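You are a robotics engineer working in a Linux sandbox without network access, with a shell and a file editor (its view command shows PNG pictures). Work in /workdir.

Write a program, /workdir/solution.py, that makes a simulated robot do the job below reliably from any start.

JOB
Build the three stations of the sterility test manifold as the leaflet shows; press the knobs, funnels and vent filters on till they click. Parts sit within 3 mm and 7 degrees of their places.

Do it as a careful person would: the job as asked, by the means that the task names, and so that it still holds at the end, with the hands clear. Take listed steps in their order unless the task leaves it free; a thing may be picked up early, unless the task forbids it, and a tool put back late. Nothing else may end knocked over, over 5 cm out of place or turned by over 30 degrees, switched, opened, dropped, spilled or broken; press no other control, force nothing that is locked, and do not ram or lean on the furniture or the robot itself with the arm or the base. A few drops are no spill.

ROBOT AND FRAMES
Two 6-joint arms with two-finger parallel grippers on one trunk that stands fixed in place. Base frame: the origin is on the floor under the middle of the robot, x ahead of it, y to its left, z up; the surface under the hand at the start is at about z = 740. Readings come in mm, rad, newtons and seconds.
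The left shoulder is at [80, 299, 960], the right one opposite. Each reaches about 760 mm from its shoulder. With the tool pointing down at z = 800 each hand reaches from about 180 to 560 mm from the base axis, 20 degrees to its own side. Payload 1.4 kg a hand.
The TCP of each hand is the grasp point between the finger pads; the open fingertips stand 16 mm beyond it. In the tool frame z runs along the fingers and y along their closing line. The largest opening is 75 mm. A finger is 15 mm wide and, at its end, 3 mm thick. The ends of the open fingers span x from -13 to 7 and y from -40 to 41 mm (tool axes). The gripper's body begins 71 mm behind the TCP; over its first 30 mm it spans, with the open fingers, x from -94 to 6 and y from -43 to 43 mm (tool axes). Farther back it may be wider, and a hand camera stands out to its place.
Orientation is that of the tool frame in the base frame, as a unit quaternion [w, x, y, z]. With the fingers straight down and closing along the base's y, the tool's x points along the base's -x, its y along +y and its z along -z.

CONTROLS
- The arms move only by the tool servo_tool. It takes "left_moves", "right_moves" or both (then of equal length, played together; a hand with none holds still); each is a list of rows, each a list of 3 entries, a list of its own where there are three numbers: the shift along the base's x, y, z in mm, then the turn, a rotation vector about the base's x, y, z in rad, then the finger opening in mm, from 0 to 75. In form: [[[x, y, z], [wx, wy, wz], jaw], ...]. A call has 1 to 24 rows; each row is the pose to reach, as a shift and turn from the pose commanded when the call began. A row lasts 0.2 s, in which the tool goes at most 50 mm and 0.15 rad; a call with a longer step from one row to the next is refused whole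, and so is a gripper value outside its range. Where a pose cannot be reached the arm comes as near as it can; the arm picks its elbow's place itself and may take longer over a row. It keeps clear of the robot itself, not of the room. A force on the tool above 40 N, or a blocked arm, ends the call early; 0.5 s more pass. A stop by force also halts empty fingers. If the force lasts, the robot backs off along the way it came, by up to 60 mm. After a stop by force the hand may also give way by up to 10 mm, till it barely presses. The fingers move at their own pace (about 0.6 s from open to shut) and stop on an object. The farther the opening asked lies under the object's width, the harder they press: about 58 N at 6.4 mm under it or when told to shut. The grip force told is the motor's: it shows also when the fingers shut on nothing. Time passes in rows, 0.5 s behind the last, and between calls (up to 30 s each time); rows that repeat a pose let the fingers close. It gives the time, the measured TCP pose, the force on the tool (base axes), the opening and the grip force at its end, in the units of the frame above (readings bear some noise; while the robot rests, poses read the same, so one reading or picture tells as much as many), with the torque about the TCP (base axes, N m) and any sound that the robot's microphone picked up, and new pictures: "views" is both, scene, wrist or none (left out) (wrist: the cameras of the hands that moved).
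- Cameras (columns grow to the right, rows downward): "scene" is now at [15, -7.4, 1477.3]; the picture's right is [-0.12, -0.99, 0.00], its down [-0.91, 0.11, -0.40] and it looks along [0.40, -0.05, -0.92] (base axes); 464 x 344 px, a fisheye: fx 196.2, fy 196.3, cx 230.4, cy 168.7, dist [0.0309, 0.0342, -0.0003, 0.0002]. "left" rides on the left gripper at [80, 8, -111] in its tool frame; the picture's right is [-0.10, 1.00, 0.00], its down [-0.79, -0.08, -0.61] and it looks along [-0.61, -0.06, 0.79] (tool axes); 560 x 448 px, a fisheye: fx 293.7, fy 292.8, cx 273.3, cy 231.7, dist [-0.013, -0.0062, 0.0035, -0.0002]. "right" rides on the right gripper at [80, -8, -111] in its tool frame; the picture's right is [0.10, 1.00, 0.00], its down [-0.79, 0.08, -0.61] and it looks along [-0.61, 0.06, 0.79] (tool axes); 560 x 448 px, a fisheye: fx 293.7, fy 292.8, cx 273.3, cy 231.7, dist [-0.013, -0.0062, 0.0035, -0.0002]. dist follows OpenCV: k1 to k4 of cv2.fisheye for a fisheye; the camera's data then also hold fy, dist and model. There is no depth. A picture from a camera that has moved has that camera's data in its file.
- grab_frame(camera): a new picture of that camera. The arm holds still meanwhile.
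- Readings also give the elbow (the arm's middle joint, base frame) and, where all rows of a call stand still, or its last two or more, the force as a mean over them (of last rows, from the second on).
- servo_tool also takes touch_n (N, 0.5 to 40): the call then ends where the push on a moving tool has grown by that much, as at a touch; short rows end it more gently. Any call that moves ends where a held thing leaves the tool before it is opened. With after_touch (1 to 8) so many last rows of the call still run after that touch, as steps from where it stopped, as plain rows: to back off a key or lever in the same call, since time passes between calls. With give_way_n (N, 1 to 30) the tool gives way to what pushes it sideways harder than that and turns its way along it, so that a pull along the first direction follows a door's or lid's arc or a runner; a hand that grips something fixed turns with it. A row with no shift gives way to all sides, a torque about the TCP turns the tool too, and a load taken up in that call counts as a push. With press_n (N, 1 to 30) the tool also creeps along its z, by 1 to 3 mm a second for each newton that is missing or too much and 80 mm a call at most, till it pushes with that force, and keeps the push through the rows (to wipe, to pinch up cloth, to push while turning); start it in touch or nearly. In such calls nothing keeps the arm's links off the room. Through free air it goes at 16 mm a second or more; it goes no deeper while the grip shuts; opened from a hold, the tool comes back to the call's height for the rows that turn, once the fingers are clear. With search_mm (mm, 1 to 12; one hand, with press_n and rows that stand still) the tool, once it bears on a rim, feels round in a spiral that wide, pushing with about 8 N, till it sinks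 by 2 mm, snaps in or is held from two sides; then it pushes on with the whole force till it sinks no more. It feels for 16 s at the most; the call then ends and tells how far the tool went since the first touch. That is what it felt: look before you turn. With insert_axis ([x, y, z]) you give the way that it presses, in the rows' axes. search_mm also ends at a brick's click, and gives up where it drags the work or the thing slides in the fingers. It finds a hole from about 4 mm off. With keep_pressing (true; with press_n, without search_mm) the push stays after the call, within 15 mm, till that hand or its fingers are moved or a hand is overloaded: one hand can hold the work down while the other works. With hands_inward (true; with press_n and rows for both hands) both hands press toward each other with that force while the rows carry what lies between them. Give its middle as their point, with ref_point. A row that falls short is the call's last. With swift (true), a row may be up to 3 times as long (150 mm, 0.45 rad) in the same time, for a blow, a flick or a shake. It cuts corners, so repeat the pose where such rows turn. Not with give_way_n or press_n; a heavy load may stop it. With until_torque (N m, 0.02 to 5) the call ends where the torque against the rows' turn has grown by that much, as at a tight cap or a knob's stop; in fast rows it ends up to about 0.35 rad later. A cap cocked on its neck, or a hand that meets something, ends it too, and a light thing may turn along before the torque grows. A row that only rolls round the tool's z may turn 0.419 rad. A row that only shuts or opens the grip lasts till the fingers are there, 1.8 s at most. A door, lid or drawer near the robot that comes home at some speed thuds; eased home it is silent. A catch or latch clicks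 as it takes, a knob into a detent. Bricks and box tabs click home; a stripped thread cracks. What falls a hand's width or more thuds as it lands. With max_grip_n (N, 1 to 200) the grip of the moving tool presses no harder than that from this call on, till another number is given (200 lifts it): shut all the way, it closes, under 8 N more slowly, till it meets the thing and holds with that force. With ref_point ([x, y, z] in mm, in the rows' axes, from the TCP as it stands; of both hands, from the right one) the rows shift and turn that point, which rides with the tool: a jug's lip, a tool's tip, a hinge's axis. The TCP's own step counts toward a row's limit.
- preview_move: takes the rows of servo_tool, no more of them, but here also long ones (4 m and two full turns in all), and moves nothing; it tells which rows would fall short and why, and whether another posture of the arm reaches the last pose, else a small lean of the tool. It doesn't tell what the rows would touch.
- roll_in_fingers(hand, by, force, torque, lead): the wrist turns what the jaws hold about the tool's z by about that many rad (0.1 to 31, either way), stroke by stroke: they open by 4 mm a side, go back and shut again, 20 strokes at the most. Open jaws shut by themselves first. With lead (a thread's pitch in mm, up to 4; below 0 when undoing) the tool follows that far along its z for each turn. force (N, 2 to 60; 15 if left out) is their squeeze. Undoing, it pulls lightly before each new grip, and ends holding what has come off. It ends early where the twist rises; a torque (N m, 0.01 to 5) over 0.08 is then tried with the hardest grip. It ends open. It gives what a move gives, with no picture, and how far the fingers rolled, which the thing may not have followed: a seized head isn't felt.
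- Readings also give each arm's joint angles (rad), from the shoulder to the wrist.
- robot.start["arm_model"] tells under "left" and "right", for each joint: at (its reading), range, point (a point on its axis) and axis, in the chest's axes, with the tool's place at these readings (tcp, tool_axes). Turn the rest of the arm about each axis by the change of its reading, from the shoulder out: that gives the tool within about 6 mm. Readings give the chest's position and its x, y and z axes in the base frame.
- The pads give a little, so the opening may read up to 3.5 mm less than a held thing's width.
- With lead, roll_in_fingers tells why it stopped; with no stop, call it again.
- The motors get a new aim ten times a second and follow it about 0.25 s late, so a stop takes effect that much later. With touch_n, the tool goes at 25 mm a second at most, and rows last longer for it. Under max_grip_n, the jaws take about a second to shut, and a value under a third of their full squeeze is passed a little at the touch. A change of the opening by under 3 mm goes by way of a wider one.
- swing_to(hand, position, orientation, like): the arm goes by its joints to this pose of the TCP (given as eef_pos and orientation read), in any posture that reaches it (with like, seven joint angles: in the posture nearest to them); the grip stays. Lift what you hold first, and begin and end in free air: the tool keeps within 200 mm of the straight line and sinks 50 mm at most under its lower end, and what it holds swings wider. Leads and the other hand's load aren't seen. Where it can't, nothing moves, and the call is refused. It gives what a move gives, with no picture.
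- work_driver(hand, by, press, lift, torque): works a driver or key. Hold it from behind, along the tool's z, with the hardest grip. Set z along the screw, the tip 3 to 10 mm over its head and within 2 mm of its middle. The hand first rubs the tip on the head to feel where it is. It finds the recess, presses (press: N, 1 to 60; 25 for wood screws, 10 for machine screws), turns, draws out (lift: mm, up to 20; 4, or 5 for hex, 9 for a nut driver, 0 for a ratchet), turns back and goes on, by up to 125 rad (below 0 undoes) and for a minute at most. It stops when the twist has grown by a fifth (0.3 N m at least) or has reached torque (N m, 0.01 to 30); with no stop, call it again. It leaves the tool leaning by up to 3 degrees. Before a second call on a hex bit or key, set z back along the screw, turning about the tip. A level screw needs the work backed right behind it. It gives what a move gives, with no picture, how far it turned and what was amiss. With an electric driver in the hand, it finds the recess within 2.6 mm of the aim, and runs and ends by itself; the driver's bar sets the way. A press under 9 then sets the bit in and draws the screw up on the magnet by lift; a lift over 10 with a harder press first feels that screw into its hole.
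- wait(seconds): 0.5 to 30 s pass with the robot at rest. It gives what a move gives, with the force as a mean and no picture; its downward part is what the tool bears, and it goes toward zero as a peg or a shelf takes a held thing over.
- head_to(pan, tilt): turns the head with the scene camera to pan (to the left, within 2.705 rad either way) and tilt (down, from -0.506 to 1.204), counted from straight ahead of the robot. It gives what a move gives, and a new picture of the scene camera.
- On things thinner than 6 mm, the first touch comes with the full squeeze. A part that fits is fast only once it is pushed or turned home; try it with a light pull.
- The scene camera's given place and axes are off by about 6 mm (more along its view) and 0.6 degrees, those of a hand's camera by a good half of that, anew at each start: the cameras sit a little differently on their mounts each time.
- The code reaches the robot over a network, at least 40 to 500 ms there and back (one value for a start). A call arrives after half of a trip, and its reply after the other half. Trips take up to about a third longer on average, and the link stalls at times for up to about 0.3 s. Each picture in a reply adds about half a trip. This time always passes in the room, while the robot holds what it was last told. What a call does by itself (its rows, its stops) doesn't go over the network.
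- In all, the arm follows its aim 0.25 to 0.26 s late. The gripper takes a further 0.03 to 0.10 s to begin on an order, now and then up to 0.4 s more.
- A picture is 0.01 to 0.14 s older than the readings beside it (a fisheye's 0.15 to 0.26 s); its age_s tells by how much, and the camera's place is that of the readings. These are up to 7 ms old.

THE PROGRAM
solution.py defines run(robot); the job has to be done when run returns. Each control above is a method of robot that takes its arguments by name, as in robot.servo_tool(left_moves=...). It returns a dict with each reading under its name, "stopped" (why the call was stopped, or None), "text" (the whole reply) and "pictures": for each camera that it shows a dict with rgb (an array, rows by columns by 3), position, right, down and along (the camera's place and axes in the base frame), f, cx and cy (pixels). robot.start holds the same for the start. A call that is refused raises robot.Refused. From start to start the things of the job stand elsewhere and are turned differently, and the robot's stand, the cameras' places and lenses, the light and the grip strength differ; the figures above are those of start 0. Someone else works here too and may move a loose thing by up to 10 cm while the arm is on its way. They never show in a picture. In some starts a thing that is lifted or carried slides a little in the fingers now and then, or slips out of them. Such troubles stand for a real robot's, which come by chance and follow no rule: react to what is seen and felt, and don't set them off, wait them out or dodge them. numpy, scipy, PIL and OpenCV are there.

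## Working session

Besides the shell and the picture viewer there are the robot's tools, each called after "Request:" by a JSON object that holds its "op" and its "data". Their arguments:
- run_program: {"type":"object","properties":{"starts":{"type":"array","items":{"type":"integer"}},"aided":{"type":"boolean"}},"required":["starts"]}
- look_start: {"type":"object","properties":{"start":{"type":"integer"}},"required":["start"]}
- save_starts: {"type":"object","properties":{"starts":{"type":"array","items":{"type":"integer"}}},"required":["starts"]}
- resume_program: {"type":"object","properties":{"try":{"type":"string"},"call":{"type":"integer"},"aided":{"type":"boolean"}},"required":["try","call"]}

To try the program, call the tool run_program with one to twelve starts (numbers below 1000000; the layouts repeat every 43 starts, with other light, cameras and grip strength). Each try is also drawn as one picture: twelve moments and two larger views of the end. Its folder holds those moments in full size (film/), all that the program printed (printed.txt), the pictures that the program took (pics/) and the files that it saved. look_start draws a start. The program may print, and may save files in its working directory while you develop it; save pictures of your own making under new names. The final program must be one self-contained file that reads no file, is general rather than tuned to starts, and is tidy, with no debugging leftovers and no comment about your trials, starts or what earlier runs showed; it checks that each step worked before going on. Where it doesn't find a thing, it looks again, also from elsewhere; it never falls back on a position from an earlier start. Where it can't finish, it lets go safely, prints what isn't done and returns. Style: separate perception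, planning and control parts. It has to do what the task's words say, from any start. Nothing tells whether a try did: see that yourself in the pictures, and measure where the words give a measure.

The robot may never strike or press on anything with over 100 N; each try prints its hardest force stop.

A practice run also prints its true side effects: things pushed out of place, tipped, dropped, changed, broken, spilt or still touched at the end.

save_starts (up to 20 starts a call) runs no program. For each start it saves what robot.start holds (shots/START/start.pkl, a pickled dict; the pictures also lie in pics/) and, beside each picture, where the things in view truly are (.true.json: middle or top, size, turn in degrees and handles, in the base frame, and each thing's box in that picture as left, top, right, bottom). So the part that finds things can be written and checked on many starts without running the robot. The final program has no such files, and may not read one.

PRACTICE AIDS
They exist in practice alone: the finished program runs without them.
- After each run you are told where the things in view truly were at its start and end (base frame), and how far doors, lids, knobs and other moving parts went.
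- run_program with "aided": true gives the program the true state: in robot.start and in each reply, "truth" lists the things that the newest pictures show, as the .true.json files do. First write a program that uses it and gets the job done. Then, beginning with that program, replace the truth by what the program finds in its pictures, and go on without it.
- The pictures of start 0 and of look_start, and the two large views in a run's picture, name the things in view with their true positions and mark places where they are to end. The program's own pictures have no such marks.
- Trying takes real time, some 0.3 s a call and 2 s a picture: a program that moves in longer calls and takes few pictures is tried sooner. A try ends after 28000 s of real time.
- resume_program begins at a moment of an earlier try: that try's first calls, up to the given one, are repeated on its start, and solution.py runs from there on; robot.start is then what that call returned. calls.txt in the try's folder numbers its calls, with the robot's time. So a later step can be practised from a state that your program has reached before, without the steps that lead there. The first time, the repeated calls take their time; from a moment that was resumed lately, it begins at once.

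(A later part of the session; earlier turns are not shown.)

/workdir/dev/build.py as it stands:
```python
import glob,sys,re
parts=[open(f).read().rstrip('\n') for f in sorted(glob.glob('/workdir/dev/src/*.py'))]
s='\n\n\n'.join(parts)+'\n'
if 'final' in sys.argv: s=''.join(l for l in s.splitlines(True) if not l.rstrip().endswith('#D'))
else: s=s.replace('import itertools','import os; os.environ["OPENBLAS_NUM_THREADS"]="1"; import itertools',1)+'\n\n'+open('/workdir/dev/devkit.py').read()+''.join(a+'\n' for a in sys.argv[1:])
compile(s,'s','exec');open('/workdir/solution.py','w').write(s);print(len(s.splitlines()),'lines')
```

```bash
cd /workdir/dev; cat src/i_*.py; cat devkit.py; cat sum.sh w.sh
```

```text
# ======================================================================================
# Control: the job
# ======================================================================================

# Tool poses from which the left hand looks over its half of the table: x, y, z, heading, lean.
LOOKOUTS = ((280, 470, 950, 10, -5), (280, 150, 950, -15, -5), (430, 120, 920, -20, 10), (470, 230, 915, -95, 0),
            (450, 420, 915, 85, 0), (450, 400, 900, 5, 15))
OTHER_LOOKOUTS = ((300, 520, 900, 120, 0), (500, 520, 900, 45, 20), (580, 300, 900, 0, 25), (540, 80, 900, -60, 15),
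                  (330, 60, 900, -130, 0), (270, 300, 900, -60, -10))
# How far the tries at a seat aim off, round by round; after the last round the part is gripped anew.
AIMS = ((-0.3, -0.3, 0.9, -1.3), (0.3, 1.8, -2.2, -0.8))


def aligned(tool, part, goal):
    """The tool pose that puts a part, held as it is, onto the goal with the least turn."""
    return shifted(turned(tool, turn_onto(part.axis, goal.axis), part.place), goal.place - part.place)


class Job:
    """Mounts the parts in the leaflet's order."""

    def __init__(self, robot):
        self.robot = robot
        self.hands = {name: Hand(robot, name) for name in SIDE}
        self.world = World([hand.arm for hand in self.hands.values()])
        self.planner = Planner(self.world)
        self.tries, self.silent, self.failures = 0, 0, []

    def route(self, hand, end):
        balls = hand_balls(max(hand.jaw, hand.width))
        if hand.held:
            balls = np.vstack([balls, load_balls(hand.held, hand.grip)])
        hand.follow(find_path(hand.arm, hand.joints, end, balls, self.planner.obstacles())[1:], 0.7 if hand.held else 1.0)
        if hand.aim_lost:
            hand.find_aim()
            hand.follow([end], 0.4)

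    def park(self, *hands):
        for hand in hands:
            side = hand.arm.side
            end = hand.arm.solve_as_read(pose(facing(side * 50 * DEG, 5 * DEG), (275, side * 545, 980)))
            if np.abs(hand.joints - end).max() > 0.1:
                self.route(hand, end)

    def travel(self, hand, end):
        self.park(*(other for other in self.hands.values() if other is not hand))
        self.route(hand, end)

    def overview(self):
        self.park(*self.hands.values())
        for pan, tilt, least in ((0, 1.1, 0.41), (0.3, 0.95, 0.41), (-0.3, 1.2, 0.39), (0.05, 1.0, 0.34)):
            if self.world.take_overview(View(self.robot.head_to(pan=pan, tilt=tilt)["pictures"]["scene"]), least):
                return
        raise Setback("the manifold, a board or the leaflet is not to be seen")

    def survey(self):
        """Looks over the whole table, and from more places if parts are missing or things keep going wrong."""
        self.overview()
        views = []
        for lookouts in (LOOKOUTS, OTHER_LOOKOUTS):
            for hand, lookout in itertools.product(self.hands.values(), lookouts):
                joints, hand.jaw = self.planner.lookout(hand.arm, *lookout), 75
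                if joints is not None:
                    self.travel(hand, joints)
                    views.append(hand.look())
                    hand.calibrated = hand.calibrated or fit_camera(views[-1], hand.width)
            self.world.take_survey(views, any_tilt=lookouts is OTHER_LOOKOUTS)
            keep_world(self.world)  #D
            if len(self.failures) < 3 and not any(map(self.world.lacking, KINDS)):
                break

    def fetch(self):
        """Picks up the next part, after a close look at it."""
        choice = self.planner.next_pick()
        if choice.cost == np.inf:
            self.world.stale = True
            raise Setback(f"no {self.world.next_kind().name} can be taken as things stand")
        hand, kind = self.hands[choice.arm.name], choice.part.kind
        note("===== fetch", kind.name, round(choice.cost, 1), choice.arm.name, choice.part.place, choice.arm.solve(choice.tool))  #D
        for _ in range(3):
            hand.jaw = opening_for(kind)
            self.travel(hand, choice.over)
            self.world.review(hand.look(), choice.part)
            parts = [part for part in self.world.loose if part.kind is kind and norm(part.centre - choice.part.centre) < 20]
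            choice = self.planner.picking(parts, [hand.arm], hand.joints) if parts else Choice()
            if self.world.stale or choice.cost == np.inf:
                raise Setback(f"things have moved round the {kind.name}")
            note("  replan", kind.name, round(choice.cost, 1), choice.arm.name, choice.part.place, choice.arm.solve(choice.tool))  #D
            if np.abs(choice.over - hand.joints).max() < 0.25:
                return self.take(hand, choice)
        raise Setback(f"found no steady way to take the {kind.name}")

    def straddle(self, hand, choice):
        """Lowers the open fingers round a part and says whether they got to the right height and far enough."""
        part = choice.part
        offset = choice.tool[:3, 3] - part.centre
        for slack in (1.2, 1.8, 3.0):
            hand.slide(backed_off(choice.tool, APPROACH - 10), 0.6)
            hand.slide(backed_off(choice.tool, 14))
            if refit(hand.look(), part, self.world.things(), 2, 1.5 * DEG).score < 0.33:
                break
            choice.tool[:3, 3] = part.centre + offset
            hand.sink(hand.tool[:3, 3], [backed_off(choice.tool, height)[:3, 3] for height in (8, 3.5, 0, 0)])
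            hand.ease(0.5)
            note("  take miss", polar(hand, hand.tool[:3, 3] - choice.tool[:3, 3]))  #D
            short = norm((apply(hand.tool, (0, 0, 11)) - part.centre)[:2])
            if abs(hand.tool[2, 3] - choice.tool[2, 3]) < slack and short < 8 + 0.38 * part.kind.radius:
                return True
        hand.slide(backed_off(choice.tool, APPROACH))
        return False

    def take(self, hand, choice):
        part, kind = choice.part, choice.part.kind
        if not self.straddle(hand, choice):
            raise Setback(f"the fingers do not get round the {kind.name}")
        hand.set_jaw(0)
        note("  closed", hand.width, 2 * kind.radius)  #D
        if not hand.holds(kind):
            self.release(hand, kind)
            raise Setback(f"the {kind.name} was not gripped")
        held = Part(kind, inv(hand.tool) @ part.pose)
        squared = turned(held.pose, turn_onto(held.axis, held.axis * [1, 0, 1]), held.centre)
        hand.held, self.tries = kind, 0
        hand.grip = hand.first_grip = shifted(squared, held.centre * [0, -1, 0])
        self.world.loose.remove(part)
        on_bare_table = self.world.floor(part.centre)[2] == TABLE
        hand.slide(shifted(hand.tool, 35 * (rising(part.centre) if on_bare_table else UP)))

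    def release(self, hand, kind):
        hand.held = None
        hand.set_jaw(opening_for(kind) - 3)
        hand.slide(backed_off(hand.tool, APPROACH))

    def sight(self, hand, landmarks, afresh):
        """Takes a picture while carrying; returns it, the held part as it is seen, and the landmarks found."""
        view = hand.look()
        found = self.world.register(view, landmarks)
        screen = view.screens.pop()
        fits = []
        for grip, slip in ((hand.grip, 1.0), (hand.first_grip, 2.5), (hand.first_grip, 7.0))[afresh:]:
            if all(fit.score < 0.44 for fit in fits):
                fits.append(fit_held(view, hand.held, grip, slip, self.world.built()))
        fit = max(fits, key=lambda each: each.score - 0.015 * fits.index(each))
        if fit.score < 0.37 or not hand.holds(hand.held):
            raise Setback(f"the {hand.held.name} is not to be seen in the fingers")
        hand.grip, screen.pose = inv(hand.tool) @ fit.free.pose, inv(view.pose) @ fit.free.pose
        view.screens.append(screen)
        return view, fit.free, found

    def sight_seat(self, hand, station, afresh=False):
        """Takes a picture over a seat and returns the held part as it is and as it should end up."""
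        view, part, found = self.sight(hand, [self.world.manifold], afresh)
        if not found:
            hand.slide(shifted(hand.tool, 20 * UP))
            self.overview()
            raise Setback("the manifold is not where it was")
        seat = self.world.sighted(view, hand.held, station)
        if self.world.stale:
            raise Setback(f"the part that bears the {hand.held.name} is not to be seen")
        return part, seat

    def deliver(self, hand, to_seat):
        choice = self.planner.delivery(hand.arm, hand.held, hand.grip, to_seat)
        if choice.cost == np.inf:
            raise Setback(f"found no place to leave the {hand.held.name}")
        note("===== deliver", round(choice.cost, 1), choice.part.station, choice.part.place, choice.arm.solve(choice.tool), "slant", round(angle_between(-choice.tool[:3, 2], UP) / DEG))  #D
        if choice.part.station is None:
            self.set_down(hand, choice)
        else:
            self.mount(hand, choice)

    def set_down(self, hand, choice):
        goal = choice.part
        self.travel(hand, hand.arm.solve(shifted(choice.tool, APPROACH * UP)))
        self.attempt(self.sight, hand, self.world.landmarks, True)
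        down = aligned(hand.tool, Part(goal.kind, hand.tool @ hand.grip), goal)
        hand.slide(shifted(down, 15 * UP))
        hand.sink(hand.tool[:3, 3], [down[:3, 3] + height * UP for height in (5, -1, -4)])
        note("  set down", hand.tool[:3, 3] - down[:3, 3], force_of(hand))  #D
        hand.ease()
        self.world.loose.append(goal)
        self.release(hand, goal.kind)

    def mount(self, hand, choice):
        """Puts the held part into a seat. Later tries aim off along the line of sight, where pictures tell least."""
        kind, station = hand.held, choice.part.station
        over = kind.depth * UP + descent(hand.arm, choice.part.place, 42)
        self.travel(hand, hand.arm.solve(shifted(choice.tool, over)))
        hand.clicks = 0
        for bias in AIMS[self.tries - 1]:
            part, seat = self.sight_seat(hand, station, afresh=True)
            if angle_between(part.axis, seat.axis) > 12 * DEG:
                raise Setback(f"the {kind.name} has turned in the fingers")
            sight_line = unit(part.centre - (hand.tool @ hand.arm.camera)[:3, 3]) * [1, 1, 0]
            if self.insert(hand, part, seat, bias * sight_line):
                break
            hand.slide(shifted(hand.tool, (seat.place[2] + kind.depth + 12 - hand.load[2]) * UP), 0.2)
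            hand.slide(shifted(hand.tool, seat.place + over - hand.load))
        else:
            raise Setback(f"the {kind.name} does not go into its seat")
        self.release(hand, kind)
        self.confirm(hand, kind, station)

    def insert(self, hand, part, seat, bias):
        """Comes down on the seat in stages, pushes the part home, and says whether it is in."""
        kind = part.kind

        def over_rim(height):
            return seat.place + bias + kind.depth * UP + descent(hand.arm, seat.place, height)

        hand.slide(shifted(aligned(hand.tool, part, seat), over_rim(20) - seat.place), 0.3)
        hand.sink(hand.load, [over_rim(14)])
        part, seat = self.sight_seat(hand, seat.station)
        note("  stage1 off", polar(hand, part.place - over_rim(14)), "tilt", round(angle_between(part.axis, seat.axis) / DEG, 1))  #D
        hand.sink(part.place, [over_rim(8), over_rim(3.5)])
        part, seat = self.sight_seat(hand, seat.station)
        note("  stage2 off", polar(hand, part.place - over_rim(3.5)), "tilt", round(angle_between(part.axis, seat.axis) / DEG, 1), "bias", polar(hand, bias))  #D
        if norm((part.place - over_rim(4))[:2]) > 2.2 or angle_between(part.axis, seat.axis) > 3.5 * DEG:
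            return False
        hand.creep(part.place, [over_rim(0.5), over_rim(0.5) - 5.5 * UP], 0.07)
        note("  entered", polar(hand, hand.load - seat.place), "of", kind.depth, "force", force_of(hand))  #D
        if (hand.load - seat.place)[2] > kind.depth - 2.2:
            hand.press(hand.load, 4)
            note("  NUDGED", polar(hand, hand.load - seat.place))  #D
            if not self.is_in(hand, seat.station):
                return False
        hand.creeping = True
        hand.creep(hand.load, [np.r_[hand.load[:2], seat.place[2] - 2]])
        note("  slid", polar(hand, hand.load - seat.place), "force", force_of(hand))  #D
        return self.push_home(hand, seat) or self.is_in(hand, seat.station)

    def push_home(self, hand, seat):
        """Presses ever harder till all that should click has clicked and stays so; says whether the part got home."""
        clicks = seat.kind.clicks
        for force in (8 if clicks else 4, 10, 14, 20):
            if hand.clicks < 1:
                hand.press(hand.load, force)
                note("  pressed", force, polar(hand, hand.load - seat.place), "force", force_of(hand))  #D
            low = (hand.load - seat.place)[2] < 1.5
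            hand.ease()
            if hand.clicks >= clicks:
                return clicks or low
        return False

    def is_in(self, hand, station):
        """Whether a picture shows the held part inside its seat, or just over it and free to sink in."""
        hand.ease()
        part, seat = self.sight_seat(hand, station)
        kind, off = part.kind, part.place - seat.place
        note("  ON RIM?", polar(hand, off))  #D
        inside = off[2] < kind.depth - 2 and norm(off[:2]) < 4
        return hand.clicks > 0 or inside or (kind is MEMBRANE and off[2] < kind.depth + 3 and norm(off[:2]) < 1)

    def confirm(self, hand, kind, station):
        """Counts a part as mounted once it has clicked, or looks home and needs no click or gave none at three grips."""
        part, home = self.world.inspect(hand.look(), kind, station, 2.5 + 0.2 * len(self.failures))
        note("  CHECK", kind.name, "home", home, "clicked", hand.clicks)  #D
        self.silent += home
        if hand.clicks > 0 if kind.clicks and self.silent < 3 else home:
            self.world.mounted.append((kind, station))
            return
        self.world.loose += [part] if part else []
        self.world.stale |= not part
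        raise Setback(f"the {kind.name} is not home")

    def step(self):
        """Does the next thing that is to be done."""
        for hand in self.hands.values():
            if hand.held and not hand.holds(hand.held):
                kind, hand.held, self.world.stale = hand.held, None, True
                raise Setback(f"the {kind.name} has slipped out")
            if hand.held:
                self.tries += 1
                return self.deliver(hand, to_seat=self.tries <= len(AIMS) and not self.world.stale)
        return self.survey() if self.world.stale else self.fetch()

    def attempt(self, action, *arguments):
        try:
            action(*arguments)
        except (Setback, self.robot.Refused) as setback:
            print(setback)
            note("SETBACK", setback)  #D
            return False
        return True

    def run(self):
        steps = 0
        while self.world.next_kind() and steps < 50 and len(self.failures) < 16:
            if not dev_go_on(): break  #D
            count, steps = len(self.world.mounted), steps + 1
            if not self.attempt(self.step):
                self.failures.append({hand.arm: hand.joints for hand in self.hands.values()})
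                self.world.stale |= len(self.failures) % 4 == 0
            if len(self.world.mounted) > count:
                steps, self.silent, self.failures = 0, 0, []
            self.planner.vary(self.failures)
        for hand in self.hands.values():
            for _ in range(3):
                if hand.held:
                    self.attempt(self.deliver, hand, False)
            self.attempt(self.park, hand)
        for kind, (number, station) in itertools.product(KINDS, enumerate(STATIONS, 1)):
            if (kind, station) not in self.world.mounted:
                print(f"not done: the {kind.name} of station {number}")


def run(robot):
    robot = Spy(robot)  #D
    Job(robot).run()
# dev helpers, exec'd into the solution's namespace
import os, sys, time, pickle, json
cv2.setNumThreads(1)
np.set_printoptions(precision=2,suppress=True,linewidth=220)
DEV=dict(t=0,calls=0,t0=time.time(),f=None,truth=[],log=None)
DEV_COUNT=1
def tw(t): return np.asarray(t)*[1,1,1,57.3,57.3,57.3]
def note(*a):
    if DEV['f']: print(f"[{DEV['calls']} {DEV['t']:.0f}s]",*a,file=DEV['f'],flush=True)
    elif DEV.get('talk'): print(*a)
def dump(*r):
    if DEV['log']: pickle.dump(r,DEV['log']);DEV['log'].flush()
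View.number=-1;View.width=75
class Spy:
    def __init__(s,robot):
        s.r=robot;s.start=robot.start;s.Refused=robot.Refused
        DEV['f']=open('dbg.txt','w');DEV['log']=open('log.pkl','wb');s.take(robot.start)
    def take(s,d):
        for t in d.get('truth',[]):
            DEV['truth']=[o for o in DEV['truth'] if o['name']!=t['name'] or norm(np.subtract(o['centre'],t['centre']))>15]+[t]
    def __getattr__(s,n):
        def call(**kw):
            d=getattr(s.r,n)(**kw);DEV['calls']+=1;DEV['t']=d.get('t',DEV['t']);s.take(d)
            dump('call',DEV['calls'],n,kw,{k:v for k,v in d.items() if k!='pictures'},time.time()-DEV['t0'],time.process_time())
            extra={k:v for k,v in d.items() if k not in s.start and 'mean' not in k and 'joints allow' not in k and k!='stops so far'}
            if extra and n!='grab_frame': note('   EXTRA',extra)
            return d
        return call
def shape_name(sh): return next((k.name for k in KINDS if k.shape is sh),'manifold' if sh is MANIFOLD else next((n+' board' for n,b in BOARDS.items() if b is sh),'?'))
_search=Fit.search
def _logged(self,*a,**k):
    r=_search(self,*a,**k);v=self.views[0]
    dump('fit',dict(pic=v.number,hand=v.arm and v.arm.name,cam=v.pose,mount=v.arm and v.arm.camera,width=v.width,who=sys._getframe(1).f_code.co_name,score=self.score,count=self.count,prior=self.prior,cov=self.prior_covariance,joints=v.joints,
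        bodies=[(shape_name(b.shape),b.pose) for b in self.bodies],others=[(shape_name(b.shape),b.pose) for b in self.others if b not in self.bodies],screens=[(shape_name(b.shape),b.pose) for b in v.screens]))
    return r
Fit.search=_logged
def truth_part(t):
    k=[k for k in KINDS if k.name==t['name']][0]
    return Part(k,pose(None,[*t['centre'][:2],t['centre'][2]-k.shape.tubes[:,3].max()/2]))

DEV['limit']=1700
def dev_go_on(): return DEV['t']<DEV['limit']
def keep_view(view,hand): view.number=DEV['calls'];view.width=hand.width;dump('view',view.number,hand.name,hand.joints,hand.width)
def world_state(w): return ([(a.errors.copy(),a.camera) for a in w.arms],[b.pose for b in w.landmarks],[(b.shape.hulls,b.pose) for b in w.scenery],[(p.kind.name,p.pose) for p in w.loose],[(k.name,s) for k,s in w.mounted])
def keep_world(w): dump('world',DEV['calls'],world_state(w))
def polar(hand,v):
    r=unit((hand.tool[:3,3]-hand.arm.links[0])*[1,1,0]);return np.array([v@r,v@np.cross(hand.arm.side*UP,r),v[2]])
def force_of(self):
    torques=(self.aim-self.joints)*self.STIFFNESS;weights=1/(self.FRICTION*self.STIFFNESS+150)
    slopes=self.arm.jacobian(self.joints,apply(self.tool,(0,0,15)))[:3].T
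    return np.linalg.lstsq(slopes*weights[:,None],torques*weights,rcond=None)[0].round(1)
_step=Job.step
def _kept(self): keep_world(self.world);return _step(self)
Job.step=_kept
# optional test drops: the jaws open on the way to a seat
DEV['drops']=[];DEV['dropping']=False
_mount=Job.mount
def _dropping(self,hand,choice):
    if hand.held.name in DEV['drops'] and len(self.world.free_seats(hand.held))==2:
        DEV['drops'].remove(hand.held.name);DEV['dropping']=True
    return _mount(self,hand,choice)
Job.mount=_dropping
_send=Hand.send
def _send_dropping(self,aims):
    if not DEV['dropping']: return _send(self,aims)
    DEV['dropping']=False;k=max(1,int(len(aims)*np.random.default_rng(DEV['calls']).uniform(0.1,0.6)))
    _send(self,aims[:k]);self.jaw=75;_send(self,[self.aim]*2);self.jaw=0;_send(self,[self.aim]*2);note('TEST DROP',self.held.name,self.load)
    raise Setback('test drop')
Hand.send=_send_dropping
for d in /workdir/runs/$1*; do f=$d/dbg.txt; echo "$(basename $d): CHECK $(grep -c CHECK $f) homeF $(grep -c 'home False' $f) snap $(grep -c snap $f) pop $(grep -c pop $f) thud $(grep -c thud $f) nudged $(grep -c NUDGED $f) stage2 $(grep -c stage2 $f) setdown $(grep -c 'set down' $f) nopath $(grep -c 'no clear' $f) setback $(grep -c SETBACK $f) auditmin $(grep audit $f | awk '{print $7}' | sort -n | head -1)"; done
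# w.sh run a b [pattern-to-drop]
awk -F'[][ ]' -v a=$2 -v b=$3 '$2>=a && $2<=b' /workdir/runs/$1/dbg.txt | grep -v "${4:-zzzz}" | sed 's/  */ /g' | cut -c1-${W:-135}
```

```bash
cd /workdir/dev; grep -n "TEST DROP\|SETBACK" ../runs/024_start44/dbg.txt | cut -c1-140 | tail -24; grep -n "TEST DROP\|SETBACK" ../runs/024_start61/dbg.txt | cut -c1-140 | tail -20
```

```text
236:[247 610s] SETBACK test drop
237:[247 610s] SETBACK the filter base has slipped out
359:[374 878s] TEST DROP membrane disc [325.26 207.51 820.08]
360:[374 878s] SETBACK test drop
361:[374 878s] SETBACK the membrane disc has slipped out
498:[502 1145s] TEST DROP filter funnel [ 530.12 -186.32  919.06]
499:[502 1145s] SETBACK test drop
500:[502 1145s] SETBACK the filter funnel has slipped out
659:[658 1471s] TEST DROP funnel lid [ 327.07 -176.32  845.61]
660:[658 1471s] SETBACK test drop
661:[658 1471s] SETBACK the funnel lid has slipped out
712:[690 1574s] SETBACK things have moved round the funnel lid
813:[794 1756s] TEST DROP vent filter [ 494.53 -190.77  924.83]
814:[794 1756s] SETBACK test drop
815:[794 1756s] SETBACK the vent filter has slipped out
891:[854 1903s] SETBACK things have moved round the vent filter
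892:[854 1903s] SETBACK no vent filter can be taken as things stand
937:[883 1989s] SETBACK no vent filter can be taken as things stand
1048:[940 2181s] SETBACK things have moved round the vent filter
1155:[997 2362s] SETBACK things have moved round the vent filter
1156:[997 2362s] SETBACK no vent filter can be taken as things stand
1262:[1052 2515s] SETBACK no vent filter can be taken as things stand
1383:[1113 2745s] SETBACK things have moved round the vent filter
1491:[1168 2897s] SETBACK no vent filter can be taken as things stand
52:[32 107s] SETBACK things have moved round the valve knob
87:[75 173s] TEST DROP valve knob [543.22  32.66 824.59]
88:[75 173s] SETBACK test drop
89:[75 173s] SETBACK the valve knob has slipped out
188:[168 418s] SETBACK things have moved round the valve knob
238:[202 531s] SETBACK things have moved round the valve knob
239:[202 531s] SETBACK no valve knob can be taken as things stand
361:[280 766s] SETBACK the fingers do not get round the valve knob
484:[345 982s] SETBACK the fingers do not get round the valve knob
492:[361 1031s] SETBACK the valve knob was not gripped
496:[366 1053s] SETBACK things have moved round the valve knob
611:[427 1253s] SETBACK things have moved round the valve knob
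728:[488 1453s] SETBACK things have moved round the valve knob
729:[488 1453s] SETBACK no valve knob can be taken as things stand
846:[549 1654s] SETBACK things have moved round the valve knob
965:[610 1855s] SETBACK things have moved round the valve knob
1082:[671 2056s] SETBACK things have moved round the valve knob
1083:[671 2056s] SETBACK no valve knob can be taken as things stand
1202:[736 2273s] SETBACK the fingers do not get round the valve knob
1203:[736 2273s] SETBACK no valve knob can be taken as things stand
```

```bash
cd /workdir/dev; sh w.sh 024_start44 815 890 "overview\|board\|register" | tail -22; echo; sh w.sh 024_start61 150 205 "overview\|board\|register" | tail -30
```

```text
[845 1889s] EXTRA {'heard': 'snap'}
[845 1889s] NUDGED [-1.36 -0.69 -0.58]
[847 1890s] held pic 847 score 0.46 n 200 in tool [-0.05 0.02 0.01 -0.16 -0.67 0.05]
[847 1890s] refit funnel lid pic 847 score 0.58 like 1.00 n 152 tilt 0.4 [504.79 -46.93 861.4 ] [-0.07 0.05 -0.3 0.05 0.41 0. ]
[847 1890s] ON RIM? [1.18 0.55 0.33]
[848 1892s] slid [ 1.78 1.07 -0.11] force [-0. 0.2 -1.7]
[852 1897s] refit funnel lid pic 852 score 0.59 like 1.00 n 163 tilt 0.1 [504.23 -46.56 861.37] [-0.56 0.4 -0.33 -0.08 0.06 -0. ]
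[852 1897s] refit vent filter pic 852 score 0.73 like 0.95 n 210 tilt 1.3 [505.25 -46.49 877.92] [ 1. 0.04 0.25 0.34 -1.32 0. ]
[852 1897s] CHECK vent filter home True clicked 1
[852 1897s] ===== fetch vent filter 18.6 right [ 496.48 -192.95 741.61] [ 0.16 1. 1.19 0.92 1.33 -0.14]
[854 1903s] refit vent filter pic 854 score 0.62 like 0.93 n 208 tilt 32.2 [ 497.38 -191.19 740.73] [ 0.9 1.76 -0.88 2.06 -4.89 -1.35]
[854 1903s] found vent filter ['[ 505. -191. 751.] t32 s0.58 e5.2']
[854 1903s] SETBACK things have moved round the vent filter
[854 1903s] SETBACK no vent filter can be taken as things stand
[883 1989s] audit valve knob -85.0 0.65 113
[883 1989s] audit valve knob 85.0 0.59 153
[883 1989s] audit valve knob 0.0 0.63 123
[883 1989s] audit funnel lid 85.0 0.63 338
[883 1989s] audit vent filter -85.0 0.57 562
[883 1989s] audit vent filter 0.0 0.62 92
[883 1989s] found vent filter ['[ 505. -193. 752.] t35 s0.50 e6.0']
[883 1989s] SETBACK no vent filter can be taken as things stand

[153 386s] held pic 153 score 0.55 n 163 in tool [-0.22 -0.12 0.2 0.14 -0.15 -0.17]
[153 386s] stage1 off [-0.76 3.34 -2.69] tilt 0.6
[156 389s] held pic 156 score 0.54 n 163 in tool [ 0.03 -0.04 -0.01 0.11 0.02 -0.14]
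[156 389s] stage2 off [0.9 0.22 0.99] tilt 0.7 bias [-0.3 0.01 -0. ]
[157 392s] entered [ 0.84 -0.24 13.38] of 15.0 force [ 1.5 -1.6 -2.3]
[158 393s] NUDGED [-1.57 0.95 9.03]
[160 395s] held pic 160 score 0.53 n 147 in tool [ 0.3 0.02 -0.41 0. 0.14 -0. ]
[160 395s] ON RIM? [-1.04 0.01 9.83]
[161 396s] slid [-0.91 0.81 1.52] force [ 1.4 -1.4 -2.1]
[162 399s] EXTRA {'heard': 'snap'}
[162 399s] pressed 8 [-3.8 1.38 -1.4 ] force [ 0.5 -0.5 -8. ]
[166 404s] refit valve knob pic 166 score 0.62 like 1.00 n 149 tilt 1.0 [445.36 -50.51 770.87] [-0.71 0.81 0.37 0.54 0.85 -0. ]
[166 404s] CHECK valve knob home True clicked 1
[166 404s] ===== fetch valve knob 28.2 left [650.23 28.38 751.85] [0.36 1.48 0.42 0.5 1.43 0.4 ]
[168 418s] refit valve knob pic 168 score 0.19 like 0.57 n 181 tilt 92.0 [650.25 27.29 753.38] [ 0.01 -1.09 1.53 0.32 2.14 -1.86]
[168 418s] found valve knob []
[168 418s] SETBACK things have moved round the valve knob
[198 491s] audit valve knob -85.0 0.65 443
[198 491s] audit valve knob 0.0 0.67 454
[198 491s] found filter base ['[370. 422. 764.] t2 s0.63 e9.7', '[298. 202. 764.] t0 s0.63 e9.4', '[573. 394. 762.] t46 s0.59 e8.4']
[198 491s] found membrane disc ['[ 315. -118. 747.] t1 s0.65 e8.8', '[407. 285. 753.] t3 s0.58 e8.0', '[540. 118. 753.] t3 s0.61 e7.7']
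[198 491s] found vent filter ['[ 510. -399. 760.] t4 s0.65 e9.8', '[ 356. -349. 760.] t2 s0.61 e8.9', '[ 639. -356. 753.] t5 s0.48 e4.6
[198 491s] found filter funnel ['[ 563. -292. 779.] t0 s0.68 e12.9', '[ 306. -239. 774.] t1 s0.65 e11.5', '[ 574. -468. 778.] t8 s0.52 
[198 491s] found funnel lid ['[ 462. -242. 758.] t0 s0.68 e12.3', '[ 462. -327. 758.] t1 s0.69 e12.3', '[ 424. -538. 751.] t1 s0.62 e8.
[198 491s] found valve knob ['[673. 26. 752.] t92 s0.65 e5.9']
[198 491s] ===== fetch valve knob 34.2 left [650.74 27.4 752.68] [0.35 1.49 0.42 0.5 1.42 0.52]
[202 531s] refit valve knob pic 202 score 0.60 like 1.00 n 181 tilt 88.2 [649.71 24.69 749.23] [-1.03 -2.71 -3.44 -0.31 -3.46 -3.15]
[202 531s] found valve knob ['[673. 21. 749.] t88 s0.60 e4.7']
[202 531s] SETBACK things have moved round the valve knob
[202 531s] SETBACK no valve knob can be taken as things stand
```

```bash
cd /workdir/dev; python3 build.py "DEV['limit']=2600" && python3 smoke.py 019_start18 85 | tail -3; tail -3 ../solution.py
```

```text
1893 lines
unused {'truth_part', '__len__', 'json', '__getattr__', '_', 'DEV_COUNT'}
odd attrs {'grab_frame', 'f_code', 'wait', 'flush', 'environ', 'product', 'process_time', 'co_name', 'head_to', '_getframe', 'servo_tool'}
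replayed 70
    raise Setback('test drop')
Hand.send=_send_dropping
DEV['limit']=2600
```

Request:
{"op": "run_program", "data": {"starts": [189,107,65]}}

```text
start 189: the program ran to its end; ended at 1226 s after 645 calls; force stops 0; side effects: none; picture: runs/025_start189/film.png
truly, at the start (base frame, mm): filter manifold middle [547.0, 57.0, 766.0], turned -90.0 degrees; filter base middle [411.0, 529.0, 758.0], turned 75.0 degrees; membrane disc middle [488.0, 378.0, 753.0], turned 163.0 degrees; funnel lid middle [475.0, -325.0, 758.0], turned -44.0 degrees; filter base middle [772.0, 439.0, 758.0], turned -1.0 degrees; membrane disc middle [745.0, 302.0, 747.0], turned -174.0 degrees; funnel lid middle [412.0, -414.0, 752.0], turned 73.0 degrees; filter base middle [422.0, 129.0, 758.0], turned 17.0 degrees; membrane disc middle [338.0, 114.0, 747.0], turned -141.0 degrees; funnel lid middle [590.0, -440.0, 752.0], turned -176.0 degrees; valve knob middle [397.0, 370.0, 761.0], turned -12.0 degrees; filter funnel middle [346.0, -148.0, 774.0], turned 102.0 degrees; valve knob middle [456.0, 312.0, 761.0], turned -128.0 degrees; filter funnel middle [449.0, -199.0, 780.0], turned 146.0 degrees; vent filter middle [345.0, -38.0, 752.0], turned 21.0 degrees; valve knob middle [348.0, 328.0, 755.0], turned -169.0 degrees
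truly, at the end (base frame, mm): filter manifold middle [547.0, 57.0, 766.0], turned -90.0 degrees; filter base middle [557.0, 142.0, 791.0], turned 20.0 degrees; funnel lid middle [557.0, 56.0, 875.0], turned -11.0 degrees; filter base middle [557.0, -29.0, 791.0], turned -25.0 degrees; funnel lid middle [557.0, 142.0, 875.0], turned 176.0 degrees; filter base middle [557.0, 56.0, 791.0], turned 25.0 degrees; funnel lid middle [557.0, -29.0, 875.0], turned -143.0 degrees; valve knob middle [499.0, 142.0, 787.0], turned -44.0 degrees; filter funnel middle [557.0, 142.0, 835.0], turned 150.0 degrees; valve knob middle [499.0, -28.0, 787.0], turned -144.0 degrees; filter funnel middle [557.0, 56.0, 835.0], turned 138.0 degrees; vent filter middle [557.0, 142.0, 891.0], turned 61.0 degrees; valve knob middle [499.0, 57.0, 787.0], turned 159.0 degrees; filter funnel middle [557.0, -29.0, 835.0], turned -135.0 degrees; filter base board middle [510.0, 330.0, 753.0], turned -90.0 degrees
the fingers do not get round the filter base
the fingers do not get round the filter base

start 107: the program ran to its end; ended at 982 s after 612 calls; force stops 0; side effects: none; picture: runs/025_start107/film.png
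truly, at the start (base frame, mm): filter manifold middle [481.0, 55.0, 766.0], turned -87.0 degrees; filter base middle [319.0, 112.0, 758.0], turned 86.0 degrees; membrane disc middle [449.0, 537.0, 747.0], turned 143.0 degrees; funnel lid middle [458.0, -175.0, 758.0], turned -52.0 degrees; filter base middle [353.0, 399.0, 764.0], turned -85.0 degrees; membrane disc middle [449.0, 234.0, 753.0], turned 63.0 degrees; funnel lid middle [453.0, -292.0, 758.0], turned -94.0 degrees; filter base middle [621.0, 514.0, 758.0], turned -56.0 degrees; membrane disc middle [742.0, 398.0, 747.0], turned 63.0 degrees; funnel lid middle [353.0, -227.0, 759.0], turned -175.0 degrees; valve knob middle [294.0, 391.0, 755.0], turned 82.0 degrees; filter funnel middle [591.0, -139.0, 779.0], turned 28.0 degrees; vent filter middle [590.0, 84.0, 752.0], turned -94.0 degrees; valve knob middle [290.0, 500.0, 755.0], turned -131.0 degrees; filter funnel middle [354.0, -65.0, 774.0], turned -4.0 degrees; vent filter middle [334.0, 18.0, 752.0], turned 162.0 degrees
truly, at the end (base frame, mm): filter manifold middle [481.0, 55.0, 766.0], turned -87.0 degrees; filter base middle [492.0, 56.0, 791.0], turned 93.0 degrees; funnel lid middle [493.0, 56.0, 875.0], turned -28.0 degrees; filter base middle [487.0, 141.0, 791.0], turned -124.0 degrees; funnel lid middle [496.0, -30.0, 875.0], turned -63.0 degrees; filter base middle [495.0, -29.0, 791.0], turned -119.0 degrees; funnel lid middle [487.0, 140.0, 875.0], turned -143.0 degrees; valve knob middle [438.0, -32.0, 787.0], turned 10.0 degrees; filter funnel middle [492.0, 56.0, 835.0], turned 91.0 degrees; vent filter middle [496.0, -30.0, 891.0], turned -71.0 degrees; filter funnel middle [487.0, 141.0, 835.0], turned 27.0 degrees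; vent filter middle [487.0, 140.0, 891.0], turned 178.0 degrees; valve knob middle [434.0, 53.0, 787.0], turned -23.0 degrees; filter funnel middle [495.0, -29.0, 835.0], turned 98.0 degrees; vent filter middle [493.0, 56.0, 891.0], turned -155.0 degrees; filter base board middle [460.0, 330.0, 753.0], turned -90.0 degrees
things have moved round the filter funnel

start 65: the program ran to its end; ended at 2416 s after 749 calls; force stops 0; side effects: none; picture: runs/025_start65/film.png
truly, at the start (base frame, mm): filter manifold middle [548.0, 12.0, 766.0], turned -88.0 degrees; filter base middle [529.0, 463.0, 758.0], turned 130.0 degrees; membrane disc middle [618.0, 330.0, 753.0], turned -177.0 degrees; funnel lid middle [422.0, -79.0, 752.0], turned 173.0 degrees; filter base middle [348.0, 410.0, 758.0], turned 50.0 degrees; membrane disc middle [553.0, 267.0, 753.0], turned 159.0 degrees; funnel lid middle [368.0, -242.0, 756.0], turned 169.0 degrees; filter base middle [416.0, 40.0, 758.0], turned -127.0 degrees; membrane disc middle [359.0, 228.0, 747.0], turned -139.0 degrees; funnel lid middle [348.0, -346.0, 752.0], turned 135.0 degrees; valve knob middle [533.0, 200.0, 761.0], turned -18.0 degrees; filter funnel middle [685.0, -261.0, 774.0], turned -89.0 degrees; vent filter middle [523.0, -272.0, 758.0], turned 34.0 degrees; valve knob middle [725.0, 314.0, 755.0], turned 156.0 degrees; filter funnel middle [671.0, -423.0, 774.0], turned -104.0 degrees; vent filter middle [476.0, -465.0, 752.0], turned 42.0 degrees
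truly, at the end (base frame, mm): filter manifold middle [548.0, 12.0, 766.0], turned -88.0 degrees; filter base middle [529.0, 463.0, 758.0], turned 130.0 degrees; membrane disc middle [618.0, 330.0, 753.0], turned -177.0 degrees; funnel lid middle [422.0, -79.0, 752.0], turned 173.0 degrees; filter base middle [348.0, 410.0, 758.0], turned 50.0 degrees; membrane disc middle [553.0, 267.0, 753.0], turned 159.0 degrees; funnel lid middle [368.0, -242.0, 756.0], turned 169.0 degrees; filter base middle [416.0, 40.0, 758.0], turned -127.0 degrees; membrane disc middle [359.0, 228.0, 747.0], turned -139.0 degrees; funnel lid middle [348.0, -346.0, 752.0], turned 135.0 degrees; filter funnel middle [685.0, -261.0, 774.0], turned -89.0 degrees; vent filter middle [523.0, -272.0, 758.0], turned 34.0 degrees; filter funnel middle [671.0, -423.0, 774.0], turned -104.0 degrees; vent filter middle [476.0, -465.0, 752.0], turned 42.0 degrees; valve knob middle [782.0, 420.0, 752.0], turned 94.0 degrees; filter funnel middle [631.0, -174.0, 778.0], turned 41.0 degrees
the fingers do not get round the valve knob
things have moved round the valve knob
things have moved round the valve knob
no valve knob can be taken as things stand
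no valve knob can be taken as things stand
things have moved round the valve knob
no valve knob can be taken as things stand
no valve knob can be taken as things stand
no valve knob can be taken as things stand
things have moved round the valve knob
no valve knob can be taken as things stand
things have moved round the valve knob
no valve knob can be taken as things stand
no valve knob can be taken as things stand
no valve knob can be taken as things stand
things have moved round the valve knob
no valve knob can be taken as things stand
no valve knob can be taken as things stand
not done: the valve knob of station 3
not done: the filter base of station 1
not done: the filter base of station 2
not done: the filter base of station 3
not done: the membrane disc of station 1
not done: the membrane disc of station 2
not done: the membrane disc of station 3
not done: the filter funnel of station 1
not done: the filter funnel of station 2
not done: the filter funnel of station 3
not done: the funnel lid of station 1
not done: the funnel lid of station 2
not done: the funnel lid of station 3
not done: the vent filter of station 1
not done: the vent filter of station 2
not done: the vent filter of station 3
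```

```bash
cd /workdir/dev; sh sum.sh 025; sh w.sh 025_start65 20 170 "overview\|board\|register\|held pic\|stage\|entered\|slid\|pressed\|audit\|found [flmv][^a]" | head -60
```

```text
025_start107: CHECK 18 homeF 0 snap 9 pop 0 thud 0 nudged 2 stage2 22 setdown 0 nopath 1 setback 1 auditmin 0.55
025_start189: CHECK 18 homeF 0 snap 9 pop 0 thud 0 nudged 7 stage2 20 setdown 1 nopath 0 setback 2 auditmin 
025_start65: CHECK 2 homeF 0 snap 2 pop 0 thud 0 nudged 0 stage2 2 setdown 0 nopath 0 setback 18 auditmin 0.63
[30 71s] found valve knob ['[533. 198. 768.] t2 s0.61 e8.3', '[685. 410. 763.] t2 s0.59 e5.9', '[724. 312. 763.] t2 s0.62 e5.4']
[30 71s] ===== fetch valve knob 1.0 left [533.49 198.47 745.63] [ 0.23 0.85 1.4 0.56 1.61 -0.03]
[33 109s] refit membrane disc pic 33 score 0.67 like 1.00 n 171 tilt 0.6 [554.33 265.54 744.77] [ 1.66 0.02 -2.06 0.32 -2.45 -0.01]
[33 109s] refit valve knob pic 33 score 0.64 like 1.00 n 172 tilt 1.3 [531.95 198.61 746.36] [-1.54 0.14 0.73 0.31 3.1 0.05]
[33 109s] replan valve knob 1.3 left [531.95 198.61 746.36] [ 0.23 0.89 1.31 0.66 1.6 -0.03]
[36 112s] refit valve knob pic 36 score 0.62 like 1.00 n 166 tilt 2.0 [531.99 199.1 746.22] [ 0.04 0.48 -0.14 0.23 0.74 0.01]
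[40 118s] take miss [ 0.64 -0.26 -0.27]
[41 119s] closed 22.4 24.1
[42 121s] ===== deliver 0.5 -85.0 [496.1 93.13 770.5 ] [0.46 0.83 1.33 0.67 1.61 0.06] slant 16
[52 133s] EXTRA {'heard': 'snap'}
[56 137s] refit valve knob pic 56 score 0.64 like 1.00 n 167 tilt 1.4 [495.49 92.89 770.57] [-0.18 0.07 0.07 1.02 0.98 0. ]
[56 137s] CHECK valve knob home True clicked 1
[56 137s] ===== fetch valve knob 5.2 left [683.98 409.85 740.56] [-0.17 1.1 1.09 0.17 1.58 -0. ]
[58 142s] refit valve knob pic 58 score 0.64 like 1.00 n 172 tilt 2.0 [685.98 412.39 739.69] [ 2. 2.55 -0.87 -0.51 -0.36 0.02]
[58 142s] refit valve knob pic 58 score 0.65 like 1.00 n 179 tilt 1.3 [726.1 314.63 739.5 ] [ 2.5 2.92 -0.83 1.2 -0.92 -0.04]
[58 142s] replan valve knob 5.3 left [685.98 412.39 739.69] [-0.18 1.11 1.07 0.17 1.57 -0. ]
[61 145s] refit valve knob pic 61 score 0.21 like 0.00 n 172 tilt 1.9 [686.3 415.43 740.13] [ 0.33 3.04 0.44 -0.41 -0.29 0.02]
[62 147s] SETBACK the fingers do not get round the valve knob
[62 147s] ===== fetch valve knob 6.7 left [686.3 415.43 740.13] [-0.1 1.21 0.87 0.37 2. 0.48]
[64 150s] refit valve knob pic 64 score 0.04 like 0.00 n 171 tilt 1.5 [685.63 415.52 738.93] [-0.67 0.1 -1.21 0.28 -2.64 0.05]
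[64 150s] found valve knob ['[744. 306. 753.] t93 s0.63 e3.3']
[64 150s] refit valve knob pic 64 score 0.65 like 1.00 n 173 tilt 1.8 [725.44 311.24 740.53] [-0.66 -3.39 1.03 0.08 0.47 0.01]
[64 150s] SETBACK things have moved round the valve knob
[64 150s] ===== fetch valve knob 9.9 left [725.44 311.24 740.53] [-0.05 1.26 0.79 0.28 1.37 -0.22]
[66 156s] refit valve knob pic 66 score 0.63 like 1.00 n 173 tilt 1.7 [726.2 310.7 740.23] [ 0.76 -0.54 -0.3 -0.38 0.15 0.01]
[66 156s] replan valve knob 10.1 left [726.2 310.7 740.23] [-0.05 1.27 0.77 0.29 1.37 -0.22]
[69 159s] refit valve knob pic 69 score 0.61 like 1.00 n 168 tilt 0.7 [725.94 310.54 739.54] [-0.26 -0.15 -0.69 -0.22 -1.08 -0. ]
[73 164s] take miss [ 0.5 -0.22 -0.6 ]
[74 166s] closed 22.4 24.1
[75 167s] ===== deliver 3.2 0.0 [498.87 7.88 770.5 ] [ 0.62 0.65 1.86 -0.22 1.64 0.07] slant 46
[85 183s] EXTRA {'heard': 'snap'}
[89 188s] refit valve knob pic 89 score 0.67 like 1.00 n 152 tilt 1.6 [498.13 8.17 770.68] [-0.61 0.46 0.18 0.61 1.45 -0. ]
[89 188s] CHECK valve knob home True clicked 1
[89 188s] ===== fetch valve knob 13.7 left [765.95 302.64 753.98] [ 0. 1.31 0.75 0.23 1.58 -0.17]
[91 200s] refit valve knob pic 91 score 0.13 like 0.83 n 171 tilt 90.1 [769.05 300.37 757.77] [ 3.11 -2.27 3.8 0.32 3.02 3.04]
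[91 200s] found valve knob ['[778. 417. 752.] t93 s0.57 e4.2']
[91 200s] SETBACK things have moved round the valve knob
[91 200s] SETBACK no valve knob can be taken as things stand
[120 273s] found valve knob ['[776. 416. 753.] t86 s0.66 e4.9']
[120 273s] SETBACK no valve knob can be taken as things stand
[149 372s] found valve knob ['[779. 416. 751.] t76 s0.63 e4.5']
```

```bash
cd /workdir/dev; cat sh.py; python3 sh.py 025_start65:58,61,64,91; sed -n 55,66p ../runs/025_start65/calls.txt | cut -c1-200
```

```text
exec(open('lib.py').read())
# usage: sh.py [c] run:pic ... ; draws all fits of those pictures
ims=[];crop='c' in sys.argv
for a in sys.argv[1:]:
    if ':' not in a: continue
    run,ns=a.split(':');L=readlog(run)
    for n in map(int,ns.split(',')):
        R=[r[1] for r in L if r[0]=='fit' and r[1]['pic']==n and r[1]['who']!='fit_camera']
        if not R: ims.append(label(load_view(run,n).rgb[::-1,::-1,::-1].copy(),n));continue
        v,B,O=restore(run,R[-1]);v.screens=v.screens[:1];allB=[b for r in R[::-1] for b in restore(run,r)[1]]
        if crop: ims+=[label(draw(v,allB,6,crop=1,size=300,gamma=.7),f'{n} {R[-1]["score"]:.2f}')]
        else: ims.append(label(draw(v,allB,2,size=560),n))
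cv2.imwrite('../v/a.png',grid(ims,4 if crop else 3 if len(ims)>4 else 2))
55 137.3 s servo_tool
56 137.5 s grab_frame
57 141.9 s servo_tool
58 142.1 s grab_frame
59 143.7 s servo_tool
60 145.0 s servo_tool
61 145.2 s grab_frame
62 147.2 s servo_tool
63 149.8 s servo_tool
64 150.0 s grab_frame
65 155.7 s servo_tool
66 155.9 s grab_frame
```

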